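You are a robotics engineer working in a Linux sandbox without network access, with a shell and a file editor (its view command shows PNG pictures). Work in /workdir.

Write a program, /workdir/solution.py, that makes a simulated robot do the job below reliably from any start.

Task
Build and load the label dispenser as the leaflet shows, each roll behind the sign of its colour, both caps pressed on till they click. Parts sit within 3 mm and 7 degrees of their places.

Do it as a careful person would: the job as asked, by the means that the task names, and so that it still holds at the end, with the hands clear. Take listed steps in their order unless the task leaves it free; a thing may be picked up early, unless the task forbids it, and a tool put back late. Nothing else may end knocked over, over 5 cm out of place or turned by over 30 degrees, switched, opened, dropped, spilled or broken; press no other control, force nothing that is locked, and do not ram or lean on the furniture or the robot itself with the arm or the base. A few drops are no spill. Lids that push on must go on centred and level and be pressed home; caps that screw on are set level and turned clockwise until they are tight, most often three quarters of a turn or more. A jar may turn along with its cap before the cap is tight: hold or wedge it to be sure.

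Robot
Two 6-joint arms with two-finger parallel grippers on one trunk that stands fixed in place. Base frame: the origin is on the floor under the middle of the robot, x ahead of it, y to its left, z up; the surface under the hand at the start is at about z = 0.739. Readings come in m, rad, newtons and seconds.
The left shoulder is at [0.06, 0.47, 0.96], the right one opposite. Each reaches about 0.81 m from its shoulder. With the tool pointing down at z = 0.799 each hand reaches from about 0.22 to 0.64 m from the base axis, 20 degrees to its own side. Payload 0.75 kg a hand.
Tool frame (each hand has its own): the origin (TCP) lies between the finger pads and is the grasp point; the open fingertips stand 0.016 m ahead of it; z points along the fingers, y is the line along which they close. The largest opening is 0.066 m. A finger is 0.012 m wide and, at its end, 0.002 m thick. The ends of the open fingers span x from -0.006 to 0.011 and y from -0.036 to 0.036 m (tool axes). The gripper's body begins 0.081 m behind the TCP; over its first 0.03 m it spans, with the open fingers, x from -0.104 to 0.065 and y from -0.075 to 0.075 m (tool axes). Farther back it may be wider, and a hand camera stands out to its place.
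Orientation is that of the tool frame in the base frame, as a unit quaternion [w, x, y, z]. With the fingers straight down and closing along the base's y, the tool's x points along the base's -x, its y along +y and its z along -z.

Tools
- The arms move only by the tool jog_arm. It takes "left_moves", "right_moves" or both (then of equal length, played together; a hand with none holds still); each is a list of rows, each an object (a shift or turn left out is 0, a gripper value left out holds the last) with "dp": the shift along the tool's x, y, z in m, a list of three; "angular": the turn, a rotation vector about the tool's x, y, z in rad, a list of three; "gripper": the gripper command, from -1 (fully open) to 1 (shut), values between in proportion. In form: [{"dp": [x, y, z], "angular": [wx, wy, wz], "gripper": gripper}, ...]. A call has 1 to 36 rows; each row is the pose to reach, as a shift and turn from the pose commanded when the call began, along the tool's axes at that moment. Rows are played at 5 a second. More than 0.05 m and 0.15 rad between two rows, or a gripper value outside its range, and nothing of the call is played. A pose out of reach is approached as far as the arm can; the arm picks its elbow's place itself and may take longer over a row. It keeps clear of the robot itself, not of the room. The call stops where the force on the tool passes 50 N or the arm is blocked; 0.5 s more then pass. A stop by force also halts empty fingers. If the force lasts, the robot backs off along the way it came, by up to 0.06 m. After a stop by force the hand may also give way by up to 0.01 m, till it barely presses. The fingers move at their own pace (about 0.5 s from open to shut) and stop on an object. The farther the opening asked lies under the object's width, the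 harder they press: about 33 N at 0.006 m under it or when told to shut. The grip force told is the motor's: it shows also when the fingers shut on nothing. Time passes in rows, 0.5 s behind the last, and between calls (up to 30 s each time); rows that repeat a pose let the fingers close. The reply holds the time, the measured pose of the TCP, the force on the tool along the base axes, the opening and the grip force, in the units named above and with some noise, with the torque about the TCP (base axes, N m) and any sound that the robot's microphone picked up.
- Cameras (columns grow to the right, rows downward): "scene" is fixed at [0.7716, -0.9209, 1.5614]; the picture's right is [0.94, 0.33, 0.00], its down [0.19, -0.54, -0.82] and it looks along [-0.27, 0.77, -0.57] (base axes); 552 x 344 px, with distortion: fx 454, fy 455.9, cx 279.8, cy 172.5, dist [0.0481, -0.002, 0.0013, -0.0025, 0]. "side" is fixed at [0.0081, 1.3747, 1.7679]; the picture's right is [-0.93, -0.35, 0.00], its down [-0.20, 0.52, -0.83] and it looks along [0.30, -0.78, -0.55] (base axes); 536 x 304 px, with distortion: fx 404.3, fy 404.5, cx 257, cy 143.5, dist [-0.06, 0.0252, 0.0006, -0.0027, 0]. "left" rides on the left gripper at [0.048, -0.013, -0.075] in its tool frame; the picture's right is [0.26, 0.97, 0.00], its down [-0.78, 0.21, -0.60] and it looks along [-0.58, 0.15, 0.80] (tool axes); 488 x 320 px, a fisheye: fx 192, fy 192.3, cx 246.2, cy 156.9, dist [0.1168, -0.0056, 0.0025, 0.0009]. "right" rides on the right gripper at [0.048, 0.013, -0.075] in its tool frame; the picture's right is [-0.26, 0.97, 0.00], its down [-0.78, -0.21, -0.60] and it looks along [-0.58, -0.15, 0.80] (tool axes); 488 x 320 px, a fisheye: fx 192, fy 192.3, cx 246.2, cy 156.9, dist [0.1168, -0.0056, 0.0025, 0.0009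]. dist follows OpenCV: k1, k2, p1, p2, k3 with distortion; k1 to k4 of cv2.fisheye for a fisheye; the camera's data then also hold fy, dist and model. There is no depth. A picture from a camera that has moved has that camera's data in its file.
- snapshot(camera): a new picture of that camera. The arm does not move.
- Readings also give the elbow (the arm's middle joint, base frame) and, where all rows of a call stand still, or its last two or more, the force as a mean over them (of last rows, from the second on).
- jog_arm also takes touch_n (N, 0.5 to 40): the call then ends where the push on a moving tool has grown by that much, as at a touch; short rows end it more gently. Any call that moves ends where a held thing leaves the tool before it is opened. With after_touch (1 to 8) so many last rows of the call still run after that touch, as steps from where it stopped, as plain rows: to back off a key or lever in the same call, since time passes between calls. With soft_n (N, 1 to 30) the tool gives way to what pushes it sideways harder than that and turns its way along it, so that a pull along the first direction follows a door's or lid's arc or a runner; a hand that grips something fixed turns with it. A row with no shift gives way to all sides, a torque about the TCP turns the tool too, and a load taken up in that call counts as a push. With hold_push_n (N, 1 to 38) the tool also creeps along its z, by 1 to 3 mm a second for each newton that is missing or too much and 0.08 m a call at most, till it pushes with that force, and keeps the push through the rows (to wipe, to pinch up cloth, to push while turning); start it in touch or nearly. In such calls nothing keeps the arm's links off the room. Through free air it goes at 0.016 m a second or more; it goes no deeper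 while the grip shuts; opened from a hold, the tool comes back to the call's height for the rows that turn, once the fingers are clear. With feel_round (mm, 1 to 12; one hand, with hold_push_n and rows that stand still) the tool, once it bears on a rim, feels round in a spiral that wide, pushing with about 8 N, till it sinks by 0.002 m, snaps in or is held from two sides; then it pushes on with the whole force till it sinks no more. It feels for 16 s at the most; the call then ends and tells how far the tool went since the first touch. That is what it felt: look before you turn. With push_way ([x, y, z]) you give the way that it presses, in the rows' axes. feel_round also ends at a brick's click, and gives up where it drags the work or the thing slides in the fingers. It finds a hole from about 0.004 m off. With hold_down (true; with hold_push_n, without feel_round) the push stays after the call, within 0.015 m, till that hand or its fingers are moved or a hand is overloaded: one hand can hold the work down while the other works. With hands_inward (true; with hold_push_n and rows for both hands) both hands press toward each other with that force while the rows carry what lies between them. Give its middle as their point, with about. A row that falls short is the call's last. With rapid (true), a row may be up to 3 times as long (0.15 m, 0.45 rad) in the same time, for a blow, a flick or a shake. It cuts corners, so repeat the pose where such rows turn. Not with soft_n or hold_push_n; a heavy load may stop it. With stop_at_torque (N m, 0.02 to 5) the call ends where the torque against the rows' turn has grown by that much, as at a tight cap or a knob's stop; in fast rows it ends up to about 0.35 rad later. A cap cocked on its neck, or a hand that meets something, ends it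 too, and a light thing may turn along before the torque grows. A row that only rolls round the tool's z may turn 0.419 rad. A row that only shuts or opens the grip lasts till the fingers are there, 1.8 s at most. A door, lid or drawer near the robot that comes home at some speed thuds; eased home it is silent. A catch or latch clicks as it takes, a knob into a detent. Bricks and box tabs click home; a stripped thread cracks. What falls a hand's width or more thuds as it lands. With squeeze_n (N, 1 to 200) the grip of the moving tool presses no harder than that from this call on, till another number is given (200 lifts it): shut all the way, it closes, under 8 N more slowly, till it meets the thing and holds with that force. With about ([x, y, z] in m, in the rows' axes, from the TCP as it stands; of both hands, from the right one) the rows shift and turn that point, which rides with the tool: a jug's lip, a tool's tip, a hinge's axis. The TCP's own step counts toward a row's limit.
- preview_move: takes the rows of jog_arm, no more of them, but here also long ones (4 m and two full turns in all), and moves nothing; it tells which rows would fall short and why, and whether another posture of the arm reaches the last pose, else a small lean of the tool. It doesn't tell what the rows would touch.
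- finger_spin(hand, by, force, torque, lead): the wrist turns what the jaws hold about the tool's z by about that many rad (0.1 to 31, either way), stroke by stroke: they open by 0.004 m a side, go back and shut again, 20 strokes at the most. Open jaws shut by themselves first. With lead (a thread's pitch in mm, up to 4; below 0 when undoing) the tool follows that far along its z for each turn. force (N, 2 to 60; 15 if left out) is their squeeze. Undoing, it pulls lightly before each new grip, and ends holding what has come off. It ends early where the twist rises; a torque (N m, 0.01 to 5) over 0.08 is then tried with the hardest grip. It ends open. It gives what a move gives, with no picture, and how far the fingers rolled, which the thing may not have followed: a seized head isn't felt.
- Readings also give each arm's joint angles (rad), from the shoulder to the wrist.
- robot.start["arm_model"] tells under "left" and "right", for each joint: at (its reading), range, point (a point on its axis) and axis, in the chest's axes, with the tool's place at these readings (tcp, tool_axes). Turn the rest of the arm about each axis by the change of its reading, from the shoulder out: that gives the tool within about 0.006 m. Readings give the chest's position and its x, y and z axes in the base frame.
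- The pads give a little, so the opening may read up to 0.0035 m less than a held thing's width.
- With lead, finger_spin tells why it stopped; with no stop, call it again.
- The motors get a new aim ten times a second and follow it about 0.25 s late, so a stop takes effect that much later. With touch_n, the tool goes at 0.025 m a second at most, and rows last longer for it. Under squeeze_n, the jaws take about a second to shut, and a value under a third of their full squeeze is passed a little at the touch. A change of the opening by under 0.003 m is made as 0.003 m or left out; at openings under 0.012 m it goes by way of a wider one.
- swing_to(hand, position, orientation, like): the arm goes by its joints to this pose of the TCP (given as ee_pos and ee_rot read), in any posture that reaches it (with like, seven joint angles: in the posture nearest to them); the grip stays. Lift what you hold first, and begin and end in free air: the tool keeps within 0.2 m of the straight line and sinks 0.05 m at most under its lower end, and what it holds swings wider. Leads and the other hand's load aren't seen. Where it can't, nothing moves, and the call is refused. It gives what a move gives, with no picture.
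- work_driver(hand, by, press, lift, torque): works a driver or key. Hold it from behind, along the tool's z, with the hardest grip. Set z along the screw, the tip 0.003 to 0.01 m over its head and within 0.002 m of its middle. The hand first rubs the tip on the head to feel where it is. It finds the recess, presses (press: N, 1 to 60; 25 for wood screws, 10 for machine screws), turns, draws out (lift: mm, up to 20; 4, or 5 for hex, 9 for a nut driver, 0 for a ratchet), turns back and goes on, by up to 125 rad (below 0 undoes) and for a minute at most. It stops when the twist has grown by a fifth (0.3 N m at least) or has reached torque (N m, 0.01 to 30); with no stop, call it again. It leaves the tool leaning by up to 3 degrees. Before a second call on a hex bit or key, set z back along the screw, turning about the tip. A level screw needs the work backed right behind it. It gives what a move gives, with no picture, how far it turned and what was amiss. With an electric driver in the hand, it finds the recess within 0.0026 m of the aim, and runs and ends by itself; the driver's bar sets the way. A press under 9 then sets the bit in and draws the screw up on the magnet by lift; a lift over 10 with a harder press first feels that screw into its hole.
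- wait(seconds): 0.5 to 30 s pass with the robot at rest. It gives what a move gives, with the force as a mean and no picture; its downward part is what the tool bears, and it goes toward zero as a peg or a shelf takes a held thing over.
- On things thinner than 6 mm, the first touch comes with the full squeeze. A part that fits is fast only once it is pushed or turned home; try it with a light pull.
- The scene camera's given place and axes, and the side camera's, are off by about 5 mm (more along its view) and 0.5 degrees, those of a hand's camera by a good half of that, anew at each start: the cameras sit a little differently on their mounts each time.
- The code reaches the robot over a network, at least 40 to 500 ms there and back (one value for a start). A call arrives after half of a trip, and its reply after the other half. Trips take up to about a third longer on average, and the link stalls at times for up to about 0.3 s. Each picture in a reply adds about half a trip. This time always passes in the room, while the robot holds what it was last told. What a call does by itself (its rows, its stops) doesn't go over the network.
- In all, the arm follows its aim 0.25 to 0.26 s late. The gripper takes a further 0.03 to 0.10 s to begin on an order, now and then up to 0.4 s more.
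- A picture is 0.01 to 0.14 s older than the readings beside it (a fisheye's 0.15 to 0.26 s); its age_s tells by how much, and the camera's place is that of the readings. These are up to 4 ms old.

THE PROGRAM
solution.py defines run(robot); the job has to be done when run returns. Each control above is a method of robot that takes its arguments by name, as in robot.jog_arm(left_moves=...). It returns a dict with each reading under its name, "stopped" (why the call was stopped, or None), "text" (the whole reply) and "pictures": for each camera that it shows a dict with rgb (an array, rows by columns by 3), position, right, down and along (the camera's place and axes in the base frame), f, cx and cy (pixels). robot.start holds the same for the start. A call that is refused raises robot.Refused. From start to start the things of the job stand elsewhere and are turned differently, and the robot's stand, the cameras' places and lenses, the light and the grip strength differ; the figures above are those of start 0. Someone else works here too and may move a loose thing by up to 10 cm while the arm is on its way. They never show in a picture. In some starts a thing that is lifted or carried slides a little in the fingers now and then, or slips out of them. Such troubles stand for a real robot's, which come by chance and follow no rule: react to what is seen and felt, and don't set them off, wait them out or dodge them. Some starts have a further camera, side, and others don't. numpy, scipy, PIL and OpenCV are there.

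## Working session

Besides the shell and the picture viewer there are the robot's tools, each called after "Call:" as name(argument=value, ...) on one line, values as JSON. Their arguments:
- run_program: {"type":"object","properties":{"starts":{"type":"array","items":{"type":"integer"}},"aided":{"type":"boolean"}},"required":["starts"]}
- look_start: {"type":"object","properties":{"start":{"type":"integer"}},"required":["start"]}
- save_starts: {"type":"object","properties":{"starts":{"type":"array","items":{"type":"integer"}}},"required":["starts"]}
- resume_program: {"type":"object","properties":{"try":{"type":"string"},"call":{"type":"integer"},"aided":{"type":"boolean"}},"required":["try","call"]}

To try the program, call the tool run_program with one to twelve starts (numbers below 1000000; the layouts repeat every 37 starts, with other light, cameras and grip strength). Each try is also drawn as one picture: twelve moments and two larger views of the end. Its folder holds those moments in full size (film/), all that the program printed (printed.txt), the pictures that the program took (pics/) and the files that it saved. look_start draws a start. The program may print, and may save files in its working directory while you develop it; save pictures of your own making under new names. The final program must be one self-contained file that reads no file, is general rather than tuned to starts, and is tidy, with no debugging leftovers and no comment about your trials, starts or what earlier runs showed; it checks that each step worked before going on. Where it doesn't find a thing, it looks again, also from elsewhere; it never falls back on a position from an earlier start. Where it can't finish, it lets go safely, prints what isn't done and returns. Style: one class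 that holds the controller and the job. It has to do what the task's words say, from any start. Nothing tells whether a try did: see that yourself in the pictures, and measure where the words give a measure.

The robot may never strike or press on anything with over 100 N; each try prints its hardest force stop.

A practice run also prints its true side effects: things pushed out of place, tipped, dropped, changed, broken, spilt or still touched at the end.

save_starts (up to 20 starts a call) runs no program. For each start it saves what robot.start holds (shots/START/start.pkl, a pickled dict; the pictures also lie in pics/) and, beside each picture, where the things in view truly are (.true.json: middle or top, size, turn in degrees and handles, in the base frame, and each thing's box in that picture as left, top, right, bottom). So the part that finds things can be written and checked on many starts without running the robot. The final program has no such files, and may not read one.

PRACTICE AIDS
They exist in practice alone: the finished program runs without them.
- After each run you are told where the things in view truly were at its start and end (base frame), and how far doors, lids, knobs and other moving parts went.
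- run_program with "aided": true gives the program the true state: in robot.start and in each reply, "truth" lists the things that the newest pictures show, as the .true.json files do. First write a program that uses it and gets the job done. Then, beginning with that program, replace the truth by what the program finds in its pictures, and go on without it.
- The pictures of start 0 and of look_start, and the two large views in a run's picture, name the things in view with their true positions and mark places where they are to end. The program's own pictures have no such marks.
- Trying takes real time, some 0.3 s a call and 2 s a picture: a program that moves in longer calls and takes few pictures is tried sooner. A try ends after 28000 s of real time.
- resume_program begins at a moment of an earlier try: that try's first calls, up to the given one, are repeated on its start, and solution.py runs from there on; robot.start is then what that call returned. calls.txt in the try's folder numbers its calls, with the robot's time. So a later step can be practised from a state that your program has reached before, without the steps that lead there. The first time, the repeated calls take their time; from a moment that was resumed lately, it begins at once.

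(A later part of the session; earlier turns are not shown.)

```bash
cd /workdir && cat kin.py kit.py
```

```text
from vis import *
# ---------------------------------------------------------------- the arms
SHOULDER = np.array([60.0, -470.0, 960.0])
MIRROR = np.diag([1.0, -1.0, 1.0, 1.0])
LIMITS = np.array([(-1.2, 2.0), (-1.2, 1.18), (0.55, 2.85), (-2.6, 2.6), (0.28, 2.1), (-2.95, 2.95)])
LINKS = [((0, 0, 0), 2), ((0, 0, 0), 1), ((60, 0, 300), 1), ((0, 0, 0), 2), ((0, 0, 300), 1), ((0, 0, 0), 2)]
STIFFNESS = np.array([200, 265, 227, 130, 130, 130]) * 1000.0
UPPER, FORE, HAND = np.hypot(60, 300), 300.0, 199.7

def chain(hand, q):
    """The tool's pose at joint angles q, and its six motions (base axes, about the TCP) per joint."""
    T, axes, points = pose(SHOULDER), [], []
    for (shift, axis), angle in zip(LINKS, q):
        T = T @ pose(shift, angle * np.eye(3)[axis])
        axes.append(T[:3, axis])
        points.append(T[:3, 3])
    T = T @ pose((0, 0, HAND))
    J = np.c_[np.cross(axes, T[:3, 3] - points), axes].T
    if hand == 'left':
        return MIRROR @ T @ MIRROR, J * np.array([1, -1, 1, -1, 1, -1])[:, None]
    return T, J

def joints(hand, T):
    """The elbow-up joint angles for poses of the tool; out of reach, the arm is stretched toward them."""
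    if hand == 'left':
        T = MIRROR @ T @ MIRROR
    x, y, z = np.moveaxis(T[..., :3, 3] - HAND * T[..., :3, 2] - SHOULDER, -1, 0)
    span = np.sqrt(x * x + y * y + z * z)
    lean, waist = np.arccos(z / span), np.arctan2(y, x)
    a = lean - np.arccos(np.clip((UPPER ** 2 + span ** 2 - FORE ** 2) / (2 * UPPER * span), -1, 1))
    b = lean + np.arccos(np.clip((FORE ** 2 + span ** 2 - UPPER ** 2) / (2 * FORE * span), -1, 1))
    shoulder = a - np.arctan2(60, 300)
    forearm = Rotation.from_euler('yz', np.stack([b, waist], -1).reshape(-1, 2))
    R = forearm.inv().as_matrix().reshape(T[..., :3, :3].shape) @ T[..., :3, :3]
    return np.stack([waist, shoulder, b - shoulder, np.arctan2(R[..., 1, 2], R[..., 0, 2]),
                     np.arccos(np.clip(R[..., 2, 2], -1, 1)), np.arctan2(R[..., 2, 1], -R[..., 2, 0])], -1)

def lag(q):
    """How far the joints stay behind their command: the sag's share, and the friction's to either side."""
    reach = UPPER * np.sin(q[1] + 0.2) + FORE * np.sin(q[1] + q[2])
    return np.array([0, -0.039 * reach, -7.5, 0, -1, 0]) / 1000, np.array([1.8, 0.028 * reach, 3.3, 0.8, 1, 0.8]) / 1000

def read_pose(reply, hand):
    w, x, y, z = reply[hand + '_ee_rot']
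    return pose(np.array(reply[hand + '_ee_pos']) * 1000, Rotation.from_quat([x, y, z, w]).as_rotvec())
from kin import *
# ---------------------------------------------------------------- the kit
# The board's frame: origin on the middle of its top, x away from the robot, y to the robot's left.
GREY, TABLE, WOOD, DARK_WOOD = (132, 135, 135), (75, 115, 92), (165, 140, 100), (100, 85, 60)
SLATE, BLACK, WHITE, STEEL, RUBBER = (50, 57, 66), (8, 8, 10), (185, 185, 175), (185, 186, 188), (44, 45, 46)
COLOURS = dict(red=(170, 55, 58), yellow=(185, 157, 45), green=(58, 128, 68))
LANES = dict(red=60, yellow=0, green=-60)
SLOTS = (90, 30, -30, -90)
DOWN = pose(w=(0, np.pi, 0))
PINCH = np.array([2.5, 0, 9])

def about(middle, half):
    return middle - half, middle + half

BOARD = [box((-900, 900), (-1200, 1200), (-40, -12), TABLE, edges=False),
         box((-150, 150), (-390, 390), (-12, 0), GREY, DARK_WOOD),
         box((17, 133), (175, 345), (0, 10), WOOD),
         *(box(about(40 + s * 90.8, 3.8), (-134.5, 134.5), (0, 6), WOOD) for s in (-1, 1)),
         *(box((-47, 127), about(s * 130.8, 3.8), (0, 6), WOOD) for s in (-1, 1)),
         *(box((-120, -20), about(y, 4), (0, 16), WOOD) for y in (180, 340)),
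         *(box(about(-105, 18), about(y, 3.8), (0, 8), WOOD) for y in (-65, 65)),
         *(box(about(-20 + s * 5.4, 1.5), about(y, 22), (0, 8), WOOD) for y in (-190, -265, -340) for s in (-1, 1)),
         *(box(about(-20, 3.9), about(y + s * 20.5, 1.5), (0, 8), WOOD) for y in (-190, -265, -340) for s in (-1, 1)),
         *(box(about(85 + x, 4.5), about(y, 20), (0, abs(x) / 2 - 5), WOOD, edges=False)
           for y in (-180, -265, -350) for x in (-25, -16, 16, 25))]
BASE = [box((-85, 85), (-125, 125), (0, 18), SLATE),
        *(box(about(24, 50.6), about(y, 3), (18, 18.02), BLACK) for y in SLOTS),
        *(cylinder(2, (-64, y), 11, (18, 28), SLATE, (30, 34, 40)) for y in (-98, 98)),
        *(cylinder(2, (-64, y), 3, (28, 49), STEEL, (130, 130, 130)) for y in (-98, 98))]
LEAFLET = [box((178, 400), (-600, 600), (-12, 330), WHITE)]

def grasps(axis, width, points, angles):
    """Tool poses in a part's frame that pinch it along an axis at points, leaning by angles from above."""
    out = []
    for point, angle, flip in product(points, np.radians(angles), (0, 1)):
        T = pose(point, np.eye(3)[axis] * angle) @ pose(w=(0, 0, np.pi * (flip + (axis == 0) / 2)))
        out.append((T @ DOWN @ pose(-PINCH), width))
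    return out

def spins(axis, count):
    return [pose(w=np.eye(3)[axis] * 2 * np.pi * k / count) for k in range(count)]

def kind(solids, grips, turns, weight, middle, depth):
    """A kind of part: its shape, grasps, symmetries, weight in N, centre of mass and how deep it sits."""
    return NS(solids=solids, grasps=np.array([g for g, _ in grips]), widths=np.array([w for _, w in grips]),
              turns=np.array(turns), weight=weight, middle=np.array(middle, float), depth=depth)

LEANS = np.arange(-75, 76, 5)
DIVIDER = kind([box((-50, 50), (-2.6, 2.6), (0, 39.3), WHITE),
                *(box(x, (-2.6, 2.6), (39.3, 55), WHITE) for x in ((-50, -32.8), (-19.2, 19.2), (32.8, 50)))],
               grasps(1, 5, [(x, 0, 35) for x in (-40, -20, 0, 20, 40)], LEANS), spins(2, 2), 0.35, (0, 0, 26), 12)
ROLLER = kind([cylinder(1, (0, 0), 6, (-95, 95), STEEL, (110, 112, 115), edges=False),
               *(cylinder(1, (0, 0), 8.9, (s * 95.2, s * 104), RUBBER) for s in (-1, 1))],
              grasps(0, 12, [(0, y, 0) for y in (-18, -9, 0, 9, 18)], LEANS[1::2]), spins(1, 24), 1.0, (0, 0, 0), 12)
BAR = kind([box((-11.9, 11.9), (-109.8, 109.8), (0, 12), STEEL),
            *(cylinder(2, (0, y), 4.6, (12, 12.02), (30, 30, 30)) for y in (-98, 98)),
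            *(box((-3.8, 3.8), about(y, 18.7), (12, 12.02), (110, 112, 115)) for y in LANES.values())],
           grasps(0, 24, [(0, y, 7) for y in (-20, -10, 0, 10, 20)], LEANS), spins(2, 1), 1.0, (0, 0, 6), 21)
CAP = kind([cylinder(2, (0, 0), 9.4, (0, 16), RUBBER)],
           grasps(0, 19, [(0, 0, 13)], LEANS), spins(2, 24), 0.05, (0, 0, 9), 9)
ROLLS = {name: kind([cylinder(1, (0, 0), 34.5, (-23, 23), colour, (205, 205, 200)),
                     cylinder(1, (0, 0), 34.52, (-20.9, 20.9), colour),
                     cylinder(1, (0, 0), 12.7, (-23.02, 23.02), (55, 40, 25))],
                    grasps(1, 46, [(0, 0, 28)], LEANS[9:-9:2]), spins(1, 36), 1.2, (0, 0, 0), 16)
         for name, colour in COLOURS.items()}
SIGNS = {name: kind([box((-3, 3), (-18, 18), (0, 35), colour)],
                    grasps(0, 6, [(0, -13, 29), (0, 0, 25), (0, 13, 29)], LEANS) + grasps(1, 36, [(0, 0, 26)], LEANS),
                    spins(2, 1), 0.6, (0, 0, 17), 9)
         for name, colour in COLOURS.items()}

def parts_list():
    """The parts in the leaflet's order: name, kind, place in the kit, what it goes on, and where on that."""
    parts = [(f'divider {k + 1}', DIVIDER, (75, 192.5 + 45 * k, 0), 'base', (24, y, 6)) for k, y in enumerate(SLOTS[::-1])]
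    parts += [('far roller', ROLLER, (-98, 260, 16), 'base', (50, 0, 51.3)),
              ('near roller', ROLLER, (-42, 260, 16), 'base', (-2, 0, 51.3)),
              ('guide bar', BAR, (-105, 0, 8), 'base', (-64, 0, 28)),
              ('left cap', CAP, (-100, -200, 0), 'base', (-64, 98, 40)),
              ('right cap', CAP, (-100, -270, 0), 'base', (-64, -98, 40))]
    parts += [(f'{c} roll', ROLLS[c], (85, y, 34.5), 'base', (24, LANES[c], 82.3))
              for c, y in (('yellow', -350), ('red', -265), ('green', -180))]
    parts += [(f'{c} sign', SIGNS[c], (-20, y, 0), 'guide bar', (0, LANES[c], 3))
              for c, y in (('red', -340), ('yellow', -190), ('green', -265))]
    return parts

# ---------------------------------------------------------------- room to move
def surface(solids, step):
    """Points spread over the surfaces of solids."""
    points = []
    for s in solids:
        axes = [np.linspace(a, b, int((b - a) / step) + 2) for a, b in zip(s.lo, s.hi)]
        P = np.stack(np.meshgrid(*axes), -1).reshape(-1, 3)
        P = P[((P == s.lo) | (P == s.hi)).any(1)]
        if s.axis is not None:
            out = (P - (s.lo + s.hi) / 2) * (np.arange(3) != s.axis)
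            P = P - out * np.maximum(1 - s.radius / np.maximum(np.linalg.norm(out, axis=1, keepdims=True), 1e-6), 0)
        points.append(P)
    return np.concatenate(points)

@lru_cache(None)
def gripper(opening):
    """The gripper at an opening in whole mm, as blocks and as points on them."""
    fingers = []
    for (z1, z0), side in product(zip(SLICES, SLICES[1:]), (-1, 1)):
        x0, x1, _, y1 = finger(0.7 * z0 + 0.3 * z1)
        fingers.append(box((x0, x1), (side * opening / 2, side * (opening / 2 + y1)), (z0, z1), RUBBER, edges=False))
    body = [box((-35, 35), (-75, 75), (-135, -81), RUBBER, edges=False),
            box((-104, -35), (-35, 35), (-150, -81), RUBBER, edges=False),
            box((35, 65), (-32, 32), (-111, -72), RUBBER, edges=False),
            box((-35, 35), (-35, 35), (-235, -135), RUBBER, edges=False)]
    return NS(solids=fingers + body, points=np.r_[surface(fingers, 6), surface(body, 11)])

def clearance(P, bodies, limit=12.0):
    """The least distance, up to limit, from points to (solids, pose) bodies."""
    for solids, T in bodies:
        Q = (P - T[:3, 3]) @ T[:3, :3]
        lo, hi = Q.min(0), Q.max(0)
        for s in solids:
            if max(*(s.lo - hi), *(lo - s.hi)) < limit:
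                off = np.abs(Q - (s.lo + s.hi) / 2)
                d = off - (s.hi - s.lo) / 2
                if s.axis is not None:
                    d = np.c_[d[:, s.axis], np.hypot(off[:, s.axis - 1], off[:, s.axis - 2]) - s.radius]
                limit = min(limit, (np.linalg.norm(np.maximum(d, 0), axis=1) + np.minimum(d.max(1), 0)).min())
    return limit

@lru_cache(None)
def meetings():
    """Poses between the arms, in the base frame but for their height, at which a part may change hands."""
    return np.array([pose((x, 0, 0), (0, 0, yaw)) @ pose(w=(roll, 0, 0)) @ pose(w=(0, pitch, 0)) for x, yaw, roll, pitch in
                     product((310, 370), (-0.3, 0, 0.3), (-0.3, 0, 0.3), np.arange(24) * np.pi / 12)])
```

```bash
cd /workdir && sed -n 1,420p job.py
```

```text
from kit import *
# ---------------------------------------------------------------- the job
class Dispenser:
    """Builds and loads the label dispenser. Poses are in the board's frame, in mm and rad."""

    def __init__(self, robot):
        self.robot, self.now, self.heard = robot, robot.start, ''
        self.origin = pose((465, 0, 752))
        arm_spread = [0.02, 0.015, 0.015, 0.05, 0.05, 0.06] + [1.5] * 3 + [0.005] * 3 + [2] * 3
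        self.errors = np.zeros(36)
        self.doubt = np.diag(np.array([10, 10, 10, 0.004, 0.004, 0.01] + arm_spread * 2) ** 2)
        self.arms = [NS(name=name, side=side, errors=slice(at, at + 15), local=pose(), part=None, opening=66.0,
                        way=np.zeros(6), learnt=np.zeros((3, 6)))
                     for name, side, at in (('left', 1, 6), ('right', -1, 21))]
        for arm in self.arms:
            arm.command = read_pose(self.now, arm.name)
            arm.q = joints(arm.name, arm.command)
            arm.mount = inv(arm.command) @ camera_pose(self.now['pictures'][arm.name])
        self.things = {'board': NS(name='board', solids=BOARD, pose=pose(), steady=True, holder=None),
                       'base': NS(name='base', solids=BASE, pose=pose((40, 0, 0)), steady=True, holder=None)}
        self.parts = []
        for name, kind, start, anchor, place in parts_list():
            steady = name.split()[-1] not in ('roller', 'cap', 'roll')
            self.things[name] = NS(name=name, kind=kind, solids=kind.solids, pose=pose(start), anchor=anchor,
                                   place=pose(place), steady=steady, holder=None, hold=None, done=False)
            self.parts.append(self.things[name])
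        self.base_spread = np.array([1.5, 1.5, 0.1, 0.0005, 0.0005, 0.008])

    # ------------------------------------------------------------ where the tools truly are
    def model(self, arm, q, errors):
        """The tool's pose for joint readings q, given the errors of the board's place and of the arm."""
        own = errors[arm.errors]
        return inv(nudge(self.origin, errors[:6])) @ pose(own[12:]) @ nudge(chain(arm.name, q + own[:6])[0], own[6:12])

    def tool(self, arm, q=None):
        return self.model(arm, arm.q if q is None else q, self.errors) @ arm.local

    def solve(self, arm, T):
        """The joint readings at which the tool truly stands at the poses T."""
        own = self.errors[arm.errors]
        before = pose(-own[12:]) @ nudge(self.origin, self.errors[:6])
        return joints(arm.name, before @ T @ inv(pose(own[6:9], own[9:12]) @ arm.local)) - own[:6]

    def slopes(self, arm):
        """How the tool's pose changes, in its own axes, with each of the errors."""
        back, H = inv(self.model(arm, arm.q, self.errors)), np.zeros((6, 36))
        for k in (*range(6), *range(36)[arm.errors]):
            H[:, k] = twist(back @ self.model(arm, arm.q, self.errors + 1e-5 * np.eye(36)[k])) / 1e-5
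        return H

    def calibrate(self, arm, seen, cov):
        """Takes a seen pose of the tool into the estimate of the errors."""
        noise = cov + np.diag([0.35] * 3 + [0.0025] * 3) ** 2
        prior = self.errors
        for _ in range(2):
            H = self.slopes(arm)
            gain = self.doubt @ H.T @ inv(H @ self.doubt @ H.T + noise)
            miss = twist(inv(self.model(arm, arm.q, self.errors)) @ seen)
            self.errors = prior + gain @ (miss + H @ (self.errors - prior))
        self.doubt = self.doubt - gain @ H @ self.doubt
        self.doubt = (self.doubt + self.doubt.T) / 2
        arm.local = inv(self.model(arm, arm.q, self.errors)) @ seen

    # ------------------------------------------------------------ moving
    def call(self, control, **arguments):
        self.now = getattr(self.robot, control)(**arguments)
        self.heard += str(self.now.get('heard', ''))
        for arm in self.arms:
            arm.q = joints(arm.name, read_pose(self.now, arm.name))
            if arm.part:
                arm.part.pose = self.tool(arm) @ arm.part.hold

    def sync(self, arm, T=None):
        """Commands a known pose, by default the present one, so that later rows count from it."""
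        arm.command = chain(arm.name, arm.q + lag(arm.q)[0])[0] if T is None else T
        arm.way = np.zeros(6)
        x, y, z, w = Rotation.from_matrix(arm.command[:3, :3]).as_quat()
        self.call('swing_to', hand=arm.name, position=(arm.command[:3, 3] / 1000).tolist(), orientation=[w, x, y, z],
                  like=list(self.now[arm.name + '_joint angles']))

    def send(self, arm, commands, opening=None):
        """Plays commanded poses (base frame) as rows."""
        poses = [arm.command]
        for T in commands:
            start, step = poses[-1], twist(inv(poses[-1]) @ T)
            count = int(max(np.linalg.norm(step[:3]) / 46, np.linalg.norm(step[3:]) / 0.14)) + 1
            poses += [nudge(start, step * (k + 1) / count) for k in range(count)]
        arm.opening = arm.opening if opening is None else opening
        for first in range(1, len(poses), 36):
            steps = [twist(inv(arm.command) @ T) for T in poses[first:first + 36]]
            rows = [dict(dp=(d[:3] / 1000).tolist(), angular=d[3:].tolist(), gripper=1 - arm.opening / 33) for d in steps]
            self.call('jog_arm', **{arm.name + '_moves': rows})
            arm.command = poses[first + len(rows) - 1]
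            if self.now['stopped']:
                arm.command, arm.way = read_pose(self.now, arm.name), np.zeros(6)
                raise RuntimeError(self.now['stopped'])

    def play(self, arm, path, opening=None, pace=30.0, learn=True, rest=2, push=0.0):
        """Runs the joints through the readings in path, commanded ahead by their sag, friction and a downward push."""
        commands, last = [], arm.q
        for goal in path:
            J = chain(arm.name, (last + goal) / 2)[1]
            lever = np.maximum(np.linalg.norm(J[:3], axis=0), 100)
            arm.way = np.where(np.abs(goal - last) * lever > 0.3, np.sign(goal - last), arm.way)
            motion = J @ (goal - last)
            count = int(max(np.linalg.norm(motion[:3]), 280 * np.linalg.norm(motion[3:])) / pace) + 1
            for q in np.linspace(last, goal, count + 1)[1:]:
                sag, friction = lag(q)
                ahead = sag + arm.way * friction + arm.learnt[arm.way.astype(int), range(6)] - push * J[2] / STIFFNESS
                commands.append(chain(arm.name, q + ahead)[0])
            last = goal
        self.send(arm, commands + commands[-1:] * rest, opening)
        if learn:
            miss = np.clip(last - arm.q, -0.012, 0.012)
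            arm.learnt = np.clip(arm.learnt + 0.12 * miss, -0.02, 0.02)
            arm.learnt[arm.way.astype(int), range(6)] += 0.2 * miss

    def line(self, arm, T, **how):
        """Moves the tool straight to T."""
        start = self.tool(arm)
        step = twist(inv(start) @ T)
        count = int(max(np.linalg.norm(step[:3]) / 25, np.linalg.norm(step[3:]) / 0.1)) + 1
        self.play(arm, [self.solve(arm, nudge(start, step * (k + 1) / count)) for k in range(count)], **how)

    def settle(self, arm, T, within, tries=3):
        """Moves the tool to T again until it is no farther off than within, sideways."""
        for _ in range(tries):
            off = self.tool(arm)[:3, 3] - T[:3, 3]
            turn = np.linalg.norm(twist(inv(T) @ self.tool(arm))[3:])
            if np.hypot(*off[:2]) < within and abs(off[2]) < within + 1 and turn < 0.008 + 0.006 * within:
                return
            self.line(arm, T, pace=10)

    def bodies(self, arm=None, without=None):
        """What stands around an arm's tool, as (solids, pose) pairs."""
        return ([(t.solids, t.pose) for t in self.things.values() if t is not without]
                + [(gripper(round(self.width(other))).solids, self.tool(other)) for other in self.arms if other is not arm])

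    def width(self, arm):
        return self.now[arm.name + '_gripper_width'] * 1000

    def travel(self, arm, T, opening=None):
        """Moves the tool to T by a way high enough to clear everything."""
        points = gripper(round(max(self.width(arm), opening or 0))).points
        if arm.part:
            points = np.r_[points, apply(arm.part.hold, surface(arm.part.solids, 6))]
        around = self.bodies(arm, arm.part) + [(LEAFLET, pose())]
        start, best = self.tool(arm), (-np.inf, None)
        room = lambda q: clearance(apply(self.tool(arm, q), points), around, 18.0)
        goal = self.solve(arm, T)
        needed = min(room(arm.q), room(goal)) - 1
        for height in (0, 90, 120, 150, 180, 220, 260):
            tops = [self.solve(arm, pose((0, 0, max(height - end[2, 3], 0))) @ end) for end in (start, T)]
            tops = np.clip(tops, *(LIMITS + (-0.05, 0.02)).T)
            way = np.linspace(*tops, int(np.abs(tops[1] - tops[0]).max() / 0.04) + 2)
            least = min(room(q) for q in way)
            if least > best[0]:
                best = least, [*way[::3], tops[1], goal]
            if least >= max(needed, 15 if np.abs(goal - arm.q).max() > 0.25 else 0):
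                break
        self.play(arm, best[1], opening, rest=3)

    def park(self, arm):
        spot = inv(self.origin) @ pose((290, 440 * arm.side, 980)) @ DOWN
        if np.linalg.norm(self.tool(arm)[:3, 3] - spot[:3, 3]) > 30:
            self.travel(arm, spot)

    def grip(self, arm, opening):
        self.send(arm, [arm.command] * 2, opening)

    # ------------------------------------------------------------ seeing
    def find_board(self):
        """Finds the board in the pictures of the fixed cameras."""
        bodies, found = self.bodies()[:-2], []
        for name in ('scene', 'side'):
            for seed in range(4 if name in self.now['pictures'] else 0):
                pic = self.robot.snapshot(camera=name)['pictures'][name] if seed else self.now['pictures'][name]
                eye = camera_pose(pic)
                place = lambda z: inv(pose((465, 0, 752) + z[:3] * (70, 90, 10), z[3:] * (0.005, 0.005, 0.1))) @ eye
                camera, score = match_colours(make_view(pic), place(np.zeros(6)), bodies, place, seed=seed)
                if score > 0.55:
                    found.append(twist(eye @ inv(camera)))
                    break
        if not found:
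            raise RuntimeError('the board is not in sight')
        x, y, z, _, _, yaw = np.mean(found, 0)
        self.origin = pose((x, y, z), (0, 0, yaw))

    def shift(self, thing, T):
        """Gives a thing a new pose; what is mounted on it goes along."""
        for part in self.parts:
            if part.done and part.anchor == thing.name:
                self.shift(part, T @ inv(thing.pose) @ part.pose)
        thing.pose = T

    def look(self, arm):
        """Takes a picture with a hand's camera, and learns from it where the tool and the base are."""
        pic = self.robot.snapshot(camera=arm.name)['pictures'][arm.name]
        view = make_view(pic, arm.mount, self.width(arm) + 2 * bool(arm.part))
        view.arm, base, things = arm, self.things['base'], list(self.things.values())
        H = self.slopes(arm)
        spread = np.linalg.cholesky(2 * H @ self.doubt @ H.T + np.diag([0.8] * 3 + [0.006] * 3) ** 2)
        tool, bodies = self.model(arm, arm.q, self.errors), self.bodies(arm)
        used = [k for k, t in enumerate(things) if t.steady and not t.holder]
        room = [k for k in range(len(bodies)) if k >= len(things) or things[k] is not arm.part]
        for rough in (False, True)[int(np.abs(spread[3:]).max() > 0.025):]:
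            guess = tool
            if rough:
                wide = spread + np.diag([2] * 3 + [0.01] * 3)
                guess = match_colours(view, tool @ arm.mount, bodies, lambda z: nudge(tool, wide @ z) @ arm.mount)[0] @ inv(arm.mount)
            view.camera = guess @ arm.mount
            fit = track(view, bodies, used, [(room, guess, np.diag([4] * 3 + [0.025] * 3) if rough else spread),
                                             ([1], base.pose, np.diag(self.base_spread))], (10, 3, 2, 2)[1 - rough:])
            if fit.seen > 80 and fit.match > 0.5:
                self.calibrate(arm, guess @ inv(nudge(pose(), fit.twists[0])), fit.cov)
                self.shift(base, nudge(base.pose, fit.twists[1]))
                break
        view.camera, view.fit = self.tool(arm) @ arm.mount, fit
        if arm.part:
            arm.part.pose = self.tool(arm) @ arm.part.hold
        return view

    def sight(self, view, part, frame, spread, reaches=(12, 3, 2, 2)):
        """Fits a part's pose to a view; it may be off by spread about frame. Tells whether it was seen."""
        k = list(self.things).index(part.name)
        fit = track(view, self.bodies(view.arm), [k], [([k], frame, np.diag(spread))], reaches)
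        if fit.seen < 12 or fit.match < 0.45:
            return False
        self.shift(part, nudge(frame, fit.twists[0]) @ inv(frame) @ part.pose)
        if part.holder:
            part.hold = inv(self.tool(part.holder)) @ part.pose
        return True

    def sight_held(self, arm, slack=1.0):
        """Looks where the part lies between the fingers."""
        spread = [2 * slack, 0.3, 2 * slack, 0.008, 0.05 * slack, 0.008]
        return self.sight(self.look(arm), arm.part, self.tool(arm) @ pose(PINCH), spread)

    def survey(self):
        """Finds the board, the cameras' places on the hands and the errors of the arms."""
        self.find_board()
        for arm in self.arms:
            arm.mount = fit_mount(self.now['pictures'][arm.name], arm.mount, self.width(arm))[0]
        for arm in self.arms:
            self.sync(arm)
        for arm in self.arms:
            self.park(arm)
        for arm in self.arms:
            for x, y, roll, pitch, yaw in ((-40, 170, 0.2, 0.2, 0), (-30, 70, 0.5, 0.45, -0.6), (-30, 260, -0.1, 0.3, 0.7)):
                place = pose((x, y * arm.side, 150), (-roll * arm.side, -pitch, 0))
                self.travel(arm, place @ pose(w=(0, 0, yaw * arm.side)) @ DOWN)
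                self.look(arm)
            self.park(arm)

    # ------------------------------------------------------------ choosing grasps
    def target(self, part):
        return self.things[part.anchor].pose @ part.place

    def strain(self, arm, part, where, grasps):
        """How awkward it is for an arm to hold a part at the poses where by grasps."""
        q = self.solve(arm, where @ grasps)
        margin = np.minimum(q - LIMITS[:, 0], LIMITS[:, 1] - q)
        cost = ((np.maximum((0.2, 0.1, 0.5, 0.3, 0.3, 0.2) - margin, 0) / (0.2, 0.1, 0.3, 0.2, 0.2, 0.2)) ** 2).sum(-1)
        lever = (inv(grasps) @ np.r_[part.kind.middle, 1])[..., :3] - PINCH
        torque = np.cross(lever, (where @ grasps)[..., 2, :3])[..., 1] * part.kind.weight
        return np.where(margin.min(-1) > 0, cost + (torque / 10) ** 2, np.inf)

    def choices(self, arm, part, where, grasps, widths, gap):
        """For each grasp, a floor to its cost at a resting pose, and a function that gives its cost and best turn."""
        rests = where @ part.kind.turns[:, None]
        T = rests @ grasps
        lean = np.arccos(np.clip(-T[..., 2, 2], -1, 1))
        camera = T[..., 2, :3] @ (48, 0, -75)
        cost = self.strain(arm, part, rests, grasps) + (lean / 0.6) ** 2 + (np.maximum(50 - camera, 0) / 30) ** 2
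        cost[lean > 1.35] = np.inf
        around = self.bodies(None, part)[:-2] + [(part.solids, where), (LEAFLET, pose())]

        @lru_cache(None)
        def exact(n):
            best, slack = (np.inf, 0), 0.0
            for k in np.argsort(cost[:, n]):
                if cost[k, n] >= best[0] - slack:
                    break
                slack += 0.25
                points = apply(T[k, n], gripper(int(min(widths[n] + gap, 66))).points)
                room = clearance(points, around[:-2] + around[-1:], 8.0)
                if room > 1 and clearance(points, around[-2:-1], 2.0) > 0.5:
                    best = min(best, (cost[k, n] + (8 - room) ** 2 / 12, k))
            return best
        return NS(floor=cost.min(0), exact=exact)

    def plan(self, part, goal):
        """The best way to bring a part to goal: by one hand, or by two that hand it over."""
        kind = part.kind
        ends = {arm.name: self.choices(arm, part, goal, kind.grasps, kind.widths, 6) for arm in self.arms}
        if part.holder:
            arm, grasps, widths = part.holder, inv(part.hold)[None], np.array([part.width])
            starts = [(arm, NS(floor=np.zeros(1), exact=lambda n: (0, 0)), self.choices(arm, part, goal, grasps, widths, 6))]
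        else:
            grasps, widths = kind.grasps, kind.widths
            starts = [(arm, self.choices(arm, part, part.pose, grasps, widths, 12), ends[arm.name]) for arm in self.arms]
        best = NS(cost=np.inf)
        for arm, start, end in starts:
            for n in np.argsort(start.floor + end.floor):
                if start.floor[n] + end.floor[n] >= best.cost:
                    break
                if end.exact(n)[0] + start.floor[n] < best.cost and start.exact(n)[0] + end.exact(n)[0] < best.cost:
                    best = NS(cost=start.exact(n)[0] + end.exact(n)[0], arm=arm, taker=None, width=widths[n],
                              grasp=kind.turns[start.exact(n)[1]] @ grasps[n], turn=kind.turns[end.exact(n)[1]])
        for arm, start, _ in starts if kind is not CAP else ():
            taker = self.arms[arm.side > 0]
            best = self.plan_handover(part, arm, start, grasps, widths, taker, ends[taker.name], best)
        return best

    def plan_handover(self, part, giver, start, grasps, widths, taker, end, best):
        """A better plan than best in which the giver hands the part to the taker, or else best."""
        kind, risk = part.kind, 3.0
        a, b = np.nonzero(start.floor[:, None] + end.floor + risk < best.cost)
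        if not len(a):
            return best
        balls = np.array([(3, 0, 11, 1), (0, 0, -25, 1), (0, 0, -60, 1), (0, 0, -110, 1), (-69, 0, -115, 1), (0, 0, -190, 1)]).T
        radii = np.array([6, 17, 24, 35, 35, 35])
        mine, theirs = (grasps @ balls)[:, :3], (kind.turns[:, None] @ kind.grasps @ balls)[:, :, :3]
        pairs = []
        for k in range(len(kind.turns)):
            gaps = np.linalg.norm(mine[a][..., None] - theirs[k, b][:, :, None], axis=1) - radii - radii[:, None]
            near = (np.maximum(np.array([16, 25, 30, 50, 50, 200]) - gaps.min(1), 0) / (8, 15, 20, 40, 40, 100)) ** 2
            fine = gaps.min((1, 2)) > 5
            pairs.append(np.c_[start.floor[a] + end.floor[b] + near.sum(1) + risk, a, b, np.full(len(a), k)][fine])
        pairs, tested = np.concatenate(pairs), 0
        for floor, *indices in pairs[np.argsort(pairs[:, 0])]:
            m, n, k = map(int, indices)
            if floor >= best.cost or tested > (400 if best.cost == np.inf else 40):
                break
            cost = floor + end.exact(n)[0] - end.floor[n]
            if cost >= best.cost or cost + start.exact(m)[0] - start.floor[m] >= best.cost:
                continue
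            cost += start.exact(m)[0] - start.floor[m]
            tested += 1
            turn = kind.turns[start.exact(m)[1]]
            first, second = turn @ grasps[m], turn @ kind.turns[k] @ kind.grasps[n]
            room = min(clearance(apply(second @ pose((0, 0, -back)), gripper(int(min(kind.widths[n] + 20, 66))).points),
                                 [(gripper(int(widths[m] + 8)).solids, first)]) for back in (0, 20))
            if room > 4:
                strain, meeting = self.meeting(part, giver, first, taker, second)
                cost += strain + (12 - room) ** 2 / 24
                if cost < best.cost:
                    best = NS(cost=cost, arm=giver, width=widths[m], grasp=first, taker=taker, meeting=meeting,
                              second=second, second_width=kind.widths[n])
        return best

    def meeting(self, part, giver, first, taker, second):
        """The easiest pose of a part in the air at which both hands can hold it, with its cost."""
        across = (apply(first, (0, 0, -HAND)) - apply(second, (0, 0, -HAND))) * giver.side
        level = pose(w=Rotation.align_vectors([(0, 1, 0)], [across])[0].as_rotvec()) @ pose(-(first + second)[:3, 3] / 2)
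        where = inv(self.origin) @ meetings() @ pose((0, 0, 0)) @ level
        where[:, 2, 3] += 190 - apply(inv(self.origin), (0, 0, 0))[2]
        cost = self.strain(giver, part, where, first) + self.strain(taker, part, where, second)
        for grasp in (first, second):
            T = where @ grasp
            cost += np.maximum(T[:, 2, 2] + 0.7, 0) + np.where(T[:, 2, 2] > 0.15, np.inf, 0)
        return cost.min(), where[cost.argmin()]

    # ------------------------------------------------------------ handling a part
    def backed(self, T, distance, part=None):
        """A grasp pose drawn back: upward between the fingers, or along them if the other hand holds the part."""
        way = -T[:3, 2] if part and part.holder else unit(np.array([0, 0, 1]) - T[2, 1] * T[:3, 1])
        return pose(way * distance) @ T

    def take(self, arm, part, grasp, width):
        """Closes an arm's fingers on a part, after looking where it is."""
        opening = min(width + 14, 66)
        self.travel(arm, self.backed(part.pose @ grasp, 50, part), min(width + 30, 66))
        spread = np.array([2, 2, 2, 0.02, 0.02, 0.02] if part.holder else [2.5, 2.5, 0.5, 0.005, 0.005, 0.02])
        if not self.sight(self.look(arm), part, part.pose, spread) and not part.holder:
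            raise RuntimeError(f'the {part.name} is not where it was')
        self.line(arm, self.backed(part.pose @ grasp, 22, part), opening=opening, pace=15)
        self.settle(arm, self.backed(part.pose @ grasp, 22, part), 1.5)
        self.sight(self.look(arm), part, part.pose, spread / 2)
        self.line(arm, part.pose @ grasp, pace=6)
        self.settle(arm, part.pose @ grasp, 1.2)
        self.grip(arm, 0)
        if not width - 4.5 < self.width(arm) < width + 2.5:
            self.grip(arm, opening)
            raise RuntimeError(f'the fingers missed the {part.name}')
        off = twist(inv(grasp) @ inv(part.pose) @ self.tool(arm)) * (1, 0, 1, 0, 1, 0)
        giver, part.holder, arm.part, part.width, part.steady = part.holder, arm, part, width, False
        part.hold = inv(nudge(grasp, off))
        if giver:
            giver.part = None
            self.grip(giver, min(self.width(giver) + 18, 66))
            self.line(giver, self.tool(giver) @ pose((0, 0, -50)), pace=12)
            self.park(giver)
        else:
            self.line(arm, pose((0, 0, 25)) @ self.tool(arm), pace=6)
        self.sight_held(arm)

    def aim(self, arm, slack=1.0):
        """Looks at the held part and at what it goes on."""
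        view, part = self.look(arm), arm.part
        if part.anchor != 'base':
            anchor = self.things[part.anchor]
            self.sight(view, anchor, anchor.pose, [0.6, 0.6, 0.1, 0.001, 0.001, 0.004], (3, 2, 2))
        spread = [2 * slack, 0.3, 2 * slack, 0.008, 0.05 * slack, 0.008]
        return self.sight(view, part, self.tool(arm) @ pose(PINCH), spread)

    def lower(self, arm, goal, aside):
        """Lowers the held part toward goal, stirring it where it catches; gives the height that is left."""
        part = arm.part
        height = lambda: part.pose[2, 3] - goal[2, 3]
        above = lambda level, stir=0.0: pose((*(aside + stir), level)) @ goal @ inv(part.hold)
        level = part.kind.depth + 2
        while level > 0 and height() > 0.7:
            level = max(level - 3.5, 0)
            self.line(arm, above(level), pace=3, learn=False, rest=1)
            if height() - level > 2.8:
                level = height()
                stirs = [r * np.array([np.cos(a), np.sin(a)]) for r, a in zip([1.8] * 8 + [0], np.arange(9) * np.pi / 4)]
                self.play(arm, [self.solve(arm, above(level - 0.5, stir)) for stir in stirs], learn=False, rest=1, push=2.5)
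                if height() > level - 1.5:
```

```bash
cd /workdir && sed -n 420,500p job.py; cat dev.py solution.py; cat brief.sh tru.py multi.py show.py resight.py data.py t_all.py
```

```text
                if height() > level - 1.5:
                    break
                level = height()
        return height()

    def press(self, arm):
        """Pushes straight down, harder and harder, till a click is heard; tells whether it was."""
        start = self.tool(arm)
        for push in range(4, 37, 4):
            if 'snap' in self.heard or 'click' in self.heard:
                return True
            self.line(arm, pose((0, 0, self.tool(arm)[2, 3] - start[2, 3] - 0.5)) @ start, learn=False, rest=1, push=push)
        return False

    def release(self, arm):
        """Lets go of the held part where it is and draws the fingers away."""
        part = arm.part
        arm.way = np.zeros(6)
        self.play(arm, [arm.q], learn=False)
        arm.part = part.holder = None
        self.grip(arm, min(part.width + 7, 66))
        self.line(arm, self.backed(self.tool(arm), 40), pace=6)

    def put(self, arm, goal):
        """Brings the held part to the pose that goal() gives, trying again while it lands on a rim."""
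        part = arm.part
        depth = part.kind.depth
        above = lambda height, aside=(0, 0): pose((*aside, height)) @ goal() @ inv(part.hold)
        self.travel(arm, above(depth + 30))
        self.aim(arm)
        self.line(arm, above(depth + 12), pace=8)
        for attempt in range(12):
            aside = 0.4 * max(attempt - 2, 0) ** 0.7 * np.array([np.cos(2.4 * attempt), np.sin(2.4 * attempt)])
            self.aim(arm, 0.6)
            self.line(arm, above(depth + 5, aside), pace=5)
            self.settle(arm, above(depth + 4, aside), 0.9)
            self.heard = ''
            if self.lower(arm, goal(), aside) < depth - 5:
                if part.kind is CAP:
                    part.clicked = self.press(arm)
                return self.release(arm)
            self.line(arm, above(depth + 10, aside), pace=4)
        raise RuntimeError(f'the {part.name} does not go in')

    def carry(self, part, goal):
        """Takes a part and puts it at the pose that goal() gives; gives the arm that did so."""
        for _ in range(5):
            plan = self.plan(part, goal())
            if plan.cost == np.inf:
                break
            if not part.holder:
                self.park(self.arms[plan.arm.side > 0])
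                self.take(plan.arm, part, plan.grasp, plan.width)
            elif plan.taker:
                self.travel(plan.arm, plan.meeting @ plan.grasp)
                self.sight_held(plan.arm)
                self.take(plan.taker, part, plan.second, plan.second_width)
            else:
                self.put(plan.arm, lambda: goal() @ plan.turn)
                part.pose = goal() @ plan.turn
                return plan.arm
        raise RuntimeError(f'no hand can bring the {part.name} to its place')

    def install(self, part):
        arm = self.carry(part, lambda: self.target(part))
        part.done = self.sight(self.look(arm), part, part.pose, [0.7, 0.7, 2, 0.01, 0.01, 0.01], (3, 2, 2))
import sys; sys.path.insert(0,'/workdir')
import job, vis, time, pickle, traceback
from job import *
np.set_printoptions(suppress=True,linewidth=200,precision=1)
def f6(d): return f'[{d[0]:.1f} {d[1]:.1f} {d[2]:.1f} | {d[3]*1e3:.0f} {d[4]*1e3:.0f} {d[5]*1e3:.0f}]'
class Spy:
    def __init__(s,r): s.r=r; s.truth=r.start.get('truth')
    def __getattr__(s,k): return getattr(s.r,k)
    def snapshot(s,**k):
        o=s.r.snapshot(**k); s.truth=o.get('truth'); return o
class Dev(Dispenser):
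    verbose=True
    def __init__(self,robot):
        super().__init__(Spy(robot)); self.n=0; self.log=[]; self.calls=0
    def say(self,*a):
        print(f"{self.now['t']:.0f}",*a,flush=True)
    def call(self,control,**kw):
        self.calls+=1; super().call(control,**kw)
        for l in self.now['text'].split('\n'):
            if not l.startswith(('t:','left','right','chest')) and l.strip(): self.say('TEXT',l[:200])
        if self.now['stopped']: self.say('STOPPED',self.now['stopped'])
    def look(self,arm):
        before=self.tool(arm); v=super().look(arm); self.calls+=1; self.n+=1; v.n=self.n
        self.say(f'  look {self.n}',arm.name[0],v.fit.seen,round(v.fit.match,2),f6(twist(inv(before)@self.tool(arm))),'base',f6(twist(self.things['base'].pose)-[40,0,0,0,0,0]),f'w {self.width(arm):.1f}')
        self.keep(v); return v
    def keep(self,v):
        state={n:t.pose for n,t in self.things.items()}
        pickle.dump(dict(pic={k:x for k,x in v.pic.items() if k!='rgb'},png=cv2.imencode('.png',v.pic['rgb'])[1],camera=v.camera,state=state,hand=v.arm.name,mount=v.arm.mount,
            width=self.width(v.arm),held=v.arm.part and v.arm.part.name,tools=[(self.tool(a),self.width(a)) for a in self.arms],sights=getattr(v,'sights',[]),truth=self.robot.truth,origin=nudge(self.origin,self.errors[:6]),t=self.now['t']),open(f'view{v.n:03d}.pkl','wb'))
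    def sight(self,view,part,frame,spread,*a,**k):
        before=part.pose; fits=[]; tr=job.track
        def spy(*a): fits.append(tr(*a)); return fits[-1]
        job.track=spy
        try: ok=super().sight(view,part,frame,spread,*a,**k)
        finally: job.track=tr
        self.say('    sight',part.name,ok,fits[-1].seen,round(fits[-1].match,2),f6(fits[-1].twists[0]),'at',f6(twist(part.pose)))
        view.sights=getattr(view,'sights',[])+[(part.name,before,frame,spread)]; self.keep(view); return ok
    def settle(self,arm,T,within,tries=3):
        t=[]; line=self.line
        off=lambda: f6(np.r_[self.tool(arm)[:3,3]-T[:3,3],twist(self.tool(arm)@inv(T))[3:]])
        t.append(off())
        def spy(*a,**k): line(*a,**k); t.append(off())
        self.line=spy
        try: return super().settle(arm,T,within,tries)
        finally: del self.line; self.say('    settle',*t)
    def plan(self,part,goal):
        t=time.time(); p=super().plan(part,goal); o=f'plan {part.name} {time.time()-t:.1f}s cost {p.cost:.1f}'
        if p.cost<np.inf: o+=f' {p.arm.name} at {apply(p.grasp,PINCH)} dir {(part.pose@p.grasp)[:2,2]*57} cam {(part.pose@p.grasp)[2,:3]@(48,0,-75):.0f}'+(f' HANDOVER {apply(p.second,PINCH)}' if p.taker else '')
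        self.say(o); return p
    def lower(self,arm,goal,aside):
        t=[]; play=self.play; part=arm.part
        def spy(a,path,**k):
            play(a,path,**k); T=self.tool(a,path[-1]); t.append(f"{'STIR' if 'push' in k else ''}{(T@part.hold)[2,3]-goal[2,3]:.0f}:({part.pose[0,3]-goal[0,3]:.1f} {part.pose[1,3]-goal[1,3]:.1f} {part.pose[2,3]-goal[2,3]:.1f} F{self.now[arm.name+'_wrist_force'][2]:.0f})")
        self.play=spy
        try: return super().lower(arm,goal,aside)
        finally: del self.play; self.say('  LOWER',*t,f6(twist(part.pose@inv(goal))).split('|')[1])
    def take(self,arm,part,grasp,width):
        super().take(arm,part,grasp,width); self.say('  TOOK',part.name,f'w {self.width(arm):.1f}','slip',f6(twist(inv(part.hold)@inv(grasp))))
    def save(self,tag):
        st={k:v for k,v in self.__dict__.items() if k not in('robot','now')}
        pickle.dump(st,open(f'state_{tag}.pkl','wb')); self.say('SAVED',tag,'call',self.calls)
    @classmethod
    def load(cls,robot,path):
        d=cls.__new__(cls); d.__dict__.update(pickle.load(open(path,'rb'))); d.robot,d.now=Spy(robot),robot.start
        for name,kind,*_ in parts_list(): d.things[name].kind,d.things[name].solids=kind,kind.solids
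        for name,kind,_,anchor,place in parts_list(): d.things[name].place=pose(place)
        return d
import sys; sys.path.insert(0,'/workdir')
from dev import *
def run(robot):
    t=time.time(); d=Dev(robot); d.survey(); d.save(0)
    for k,p in enumerate(d.parts):
        try: d.install(p); d.save(k+1)
        except Exception as e:
            d.say('TROUBLE',repr(e)); traceback.print_exc(); d.robot.snapshot(camera='scene'); d.calls+=1
            if any(a.part for a in d.arms): break
    print('\n'*1500,'wall',time.time()-t,'cpu',time.process_time())
#!/bin/bash
# brief.sh RUN : the gist of a run's log
grep -e plan -e LOWER -e TOOK -e False -e TEXT -e STOP -e Error -e TROUBLE -e SEAT -e 'not done' /workdir/runs/$1*/printed.txt | cut -c1-${W:-200}
# tru.py RUN START pattern [from to]: the true poses (board frame) of things in the kept views
import sys
from show import *
from layouts import board
c,a=board(int(sys.argv[2])%37); 
lo,hi=(int(v) for v in sys.argv[4:6]) if len(sys.argv)>4 else (0,999)
for f in sorted(glob.glob(f'runs/{sys.argv[1]}_start{sys.argv[2]}/view*.pkl')):
    n=int(f[-7:-4])
    if not lo<=n<=hi: continue
    d=pickle.load(open(f,'rb')); O=d['origin']; yaw=np.degrees(twist(O)[5])
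    print(n,d['hand'][0],d['held'] or '-',*[f"{np.round(apply(inv(O),np.array(t['centre'])*1000)).astype(int).tolist()} {[round(x*1000) for x in t['size']]} y{t['yaw']-yaw:.0f} t{t['tilt']};" for t in d['truth'] or [] if sys.argv[3] in t['name']])
# multi.py run:n:name ... : crops round a thing, raw beside overlay
import sys
from show import *
s=float(os.environ.get('S',2)); R=int(os.environ.get('H',70)); ims=[]
for a in sys.argv[1:]:
    run,n,name=a.split(':'); d=load(run,int(n)); kind={n:k for n,k,*_ in parts_list()}[name]
    u,v=project(d.pic,apply(inv(d.camera)@d.state[name],kind.middle)); x,y=int((487-u)*s),int((319-v)*s); r=int(R*s)
    pair=[np.pad(overlay(d,s,raw),((4*r,4*r),(4*r,4*r),(0,0)))[y+3*r:y+5*r,x+4*r-int(r*.6):x+4*r+int(r*.6)] for raw in (True,False)]
    im=np.hstack(pair).copy(); cv2.putText(im,a[-18:],(2,12),0,.4,(255,255,255)); ims.append(im)
c=int(os.environ.get('C',3))
while len(ims)%c: ims.append(ims[0]*0)
cv2.imwrite('v/a.png',np.vstack([np.hstack(ims[i:i+c]) for i in range(0,len(ims),c)]))
# show.py run n1 n2 ... : overlays of kept views -> v/a.png   (env S scale, C cols, R=1 raw, CROP=x0,y0,x1,y1 in flipped picture)
import sys,os,pickle,glob
from job import *
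def load(run,n):
    d=pickle.load(open(glob.glob(f'runs/{run}*/view{n:03d}.pkl')[0],'rb')); d['pic']['rgb']=cv2.imdecode(d['png'],1); return NS(**d)
SOL={'board':BOARD,'base':BASE,**{n:k.solids for n,k,*_ in parts_list()}}
def scene(d):
    view=make_view(d.pic,d.mount,d.width); view.camera=d.camera
    T,w=d.tools[d.hand=='left']
    return view,[(SOL[n],T_) for n,T_ in d.state.items()]+[(gripper(round(w)).solids,T)]
def overlay(d,s,raw=False):
    view,bodies=scene(d)
    im=(255*(d.pic['rgb'][:,:,::-1]/255.)**.7).astype(np.uint8); im=cv2.resize(im,None,fx=s,fy=s,interpolation=cv2.INTER_CUBIC)
    for k,n in enumerate(d.state):
        if raw: break
        e=visible_edges(view,d.camera,bodies,k)
        if not len(e.P): continue
        uv=project(d.pic,apply(inv(d.camera)@bodies[k][1],e.P)); off,w=find_edges(view,uv,e.normal,e.contrast,2)
        for p,ok in zip(uv,(abs(off)<1)&(w>.3)):
            x,y=np.round((p+.5)*s-.5).astype(int); im[max(y,0):y+2,max(x,0):x+2]=((255,255,0) if n==d.held else (0,255,0)) if ok else (0,0,255)
    im=im[::-1,::-1].copy()
    if 'CROP' in os.environ:
        x0,y0,x1,y1=(int(int(v)*s) for v in os.environ['CROP'].split(',')); im=im[y0:y1,x0:x1].copy()
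    return im
if __name__=='__main__':
    s=float(os.environ.get('S',1.5)); c=int(os.environ.get('C',2)); ims=[]
    for n in sys.argv[2:]:
        im=overlay(load(sys.argv[1],int(n)),s,'R' in os.environ); cv2.putText(im,n,(4,16),0,.6,(255,255,255),2); ims.append(im)
    while len(ims)%c: ims.append(ims[0]*0)
    cv2.imwrite('v/a.png',np.vstack([np.hstack(ims[i:i+c]) for i in range(0,len(ims),c)]))
# resight.py run [pattern] : redo the stored sights with the present models
import sys
from show import *
from dev import f6
for f in sorted(glob.glob(f'runs/{sys.argv[1]}*/view*.pkl')):
    n=int(f[-7:-4]); d=load(sys.argv[1],n)
    for name,before,frame,spread in d.sights:
        if len(sys.argv)>2 and sys.argv[2] not in name: continue
        view,bodies=scene(d); k=list(d.state).index(name); bodies[k]=(bodies[k][0],before)
        fit=track(view,bodies,[k],[([k],frame,np.diag(spread))],(12,3,2,2))
        print(n,name,'held' if d.held==name else '',fit.seen,round(fit.match,2),f6(fit.twists[0]),'sd',np.sqrt(np.diag(fit.cov))[:3].round(1))
import pickle,numpy as np
from vis import *
def tool_pose(rd,h):
    q=rd[h+'_ee_rot']; T=np.eye(4); T[:3,:3]=Rotation.from_quat([q[1],q[2],q[3],q[0]]).as_matrix(); T[:3,3]=np.array(rd[h+'_ee_pos'])*1000; return T
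def views(run):
    L=pickle.load(open(f'runs/{run}/log.pkl','rb'))[0]
    return [NS(tag=t,h=c,pic=r['pictures'][c],rd=rd,run=run) for t,c,r,rd in L if c in('left','right')]
def start(s): return pickle.load(open(f'shots/{s}/start.pkl','rb'))
from job import *
from data import start
from layouts import board
import time,sys
from multiprocessing import Pool
def one(s):
    d=Dispenser(NS(start=start(s))); c,a=board(s); d.origin=pose(c*1000,(0,0,a)); o=f'{s:2d} {c[0]*1000:.0f} {c[1]*1000:4.0f} {c[2]*1000:.0f} {np.degrees(a):2.0f} |'; t=time.time()
    for p in d.parts:
        pl=d.plan(p,d.target(p)); o+=f' {pl.cost:3.0f}'+(' ' if pl.cost==np.inf else 'H' if pl.taker else pl.arm.name[0]); p.pose=d.target(p)
    return c[0],o+f' {time.time()-t:.0f}s'
for _,o in sorted(Pool(2).map(one,[int(v) for v in sys.argv[1:]] or range(37))): print(o)
```

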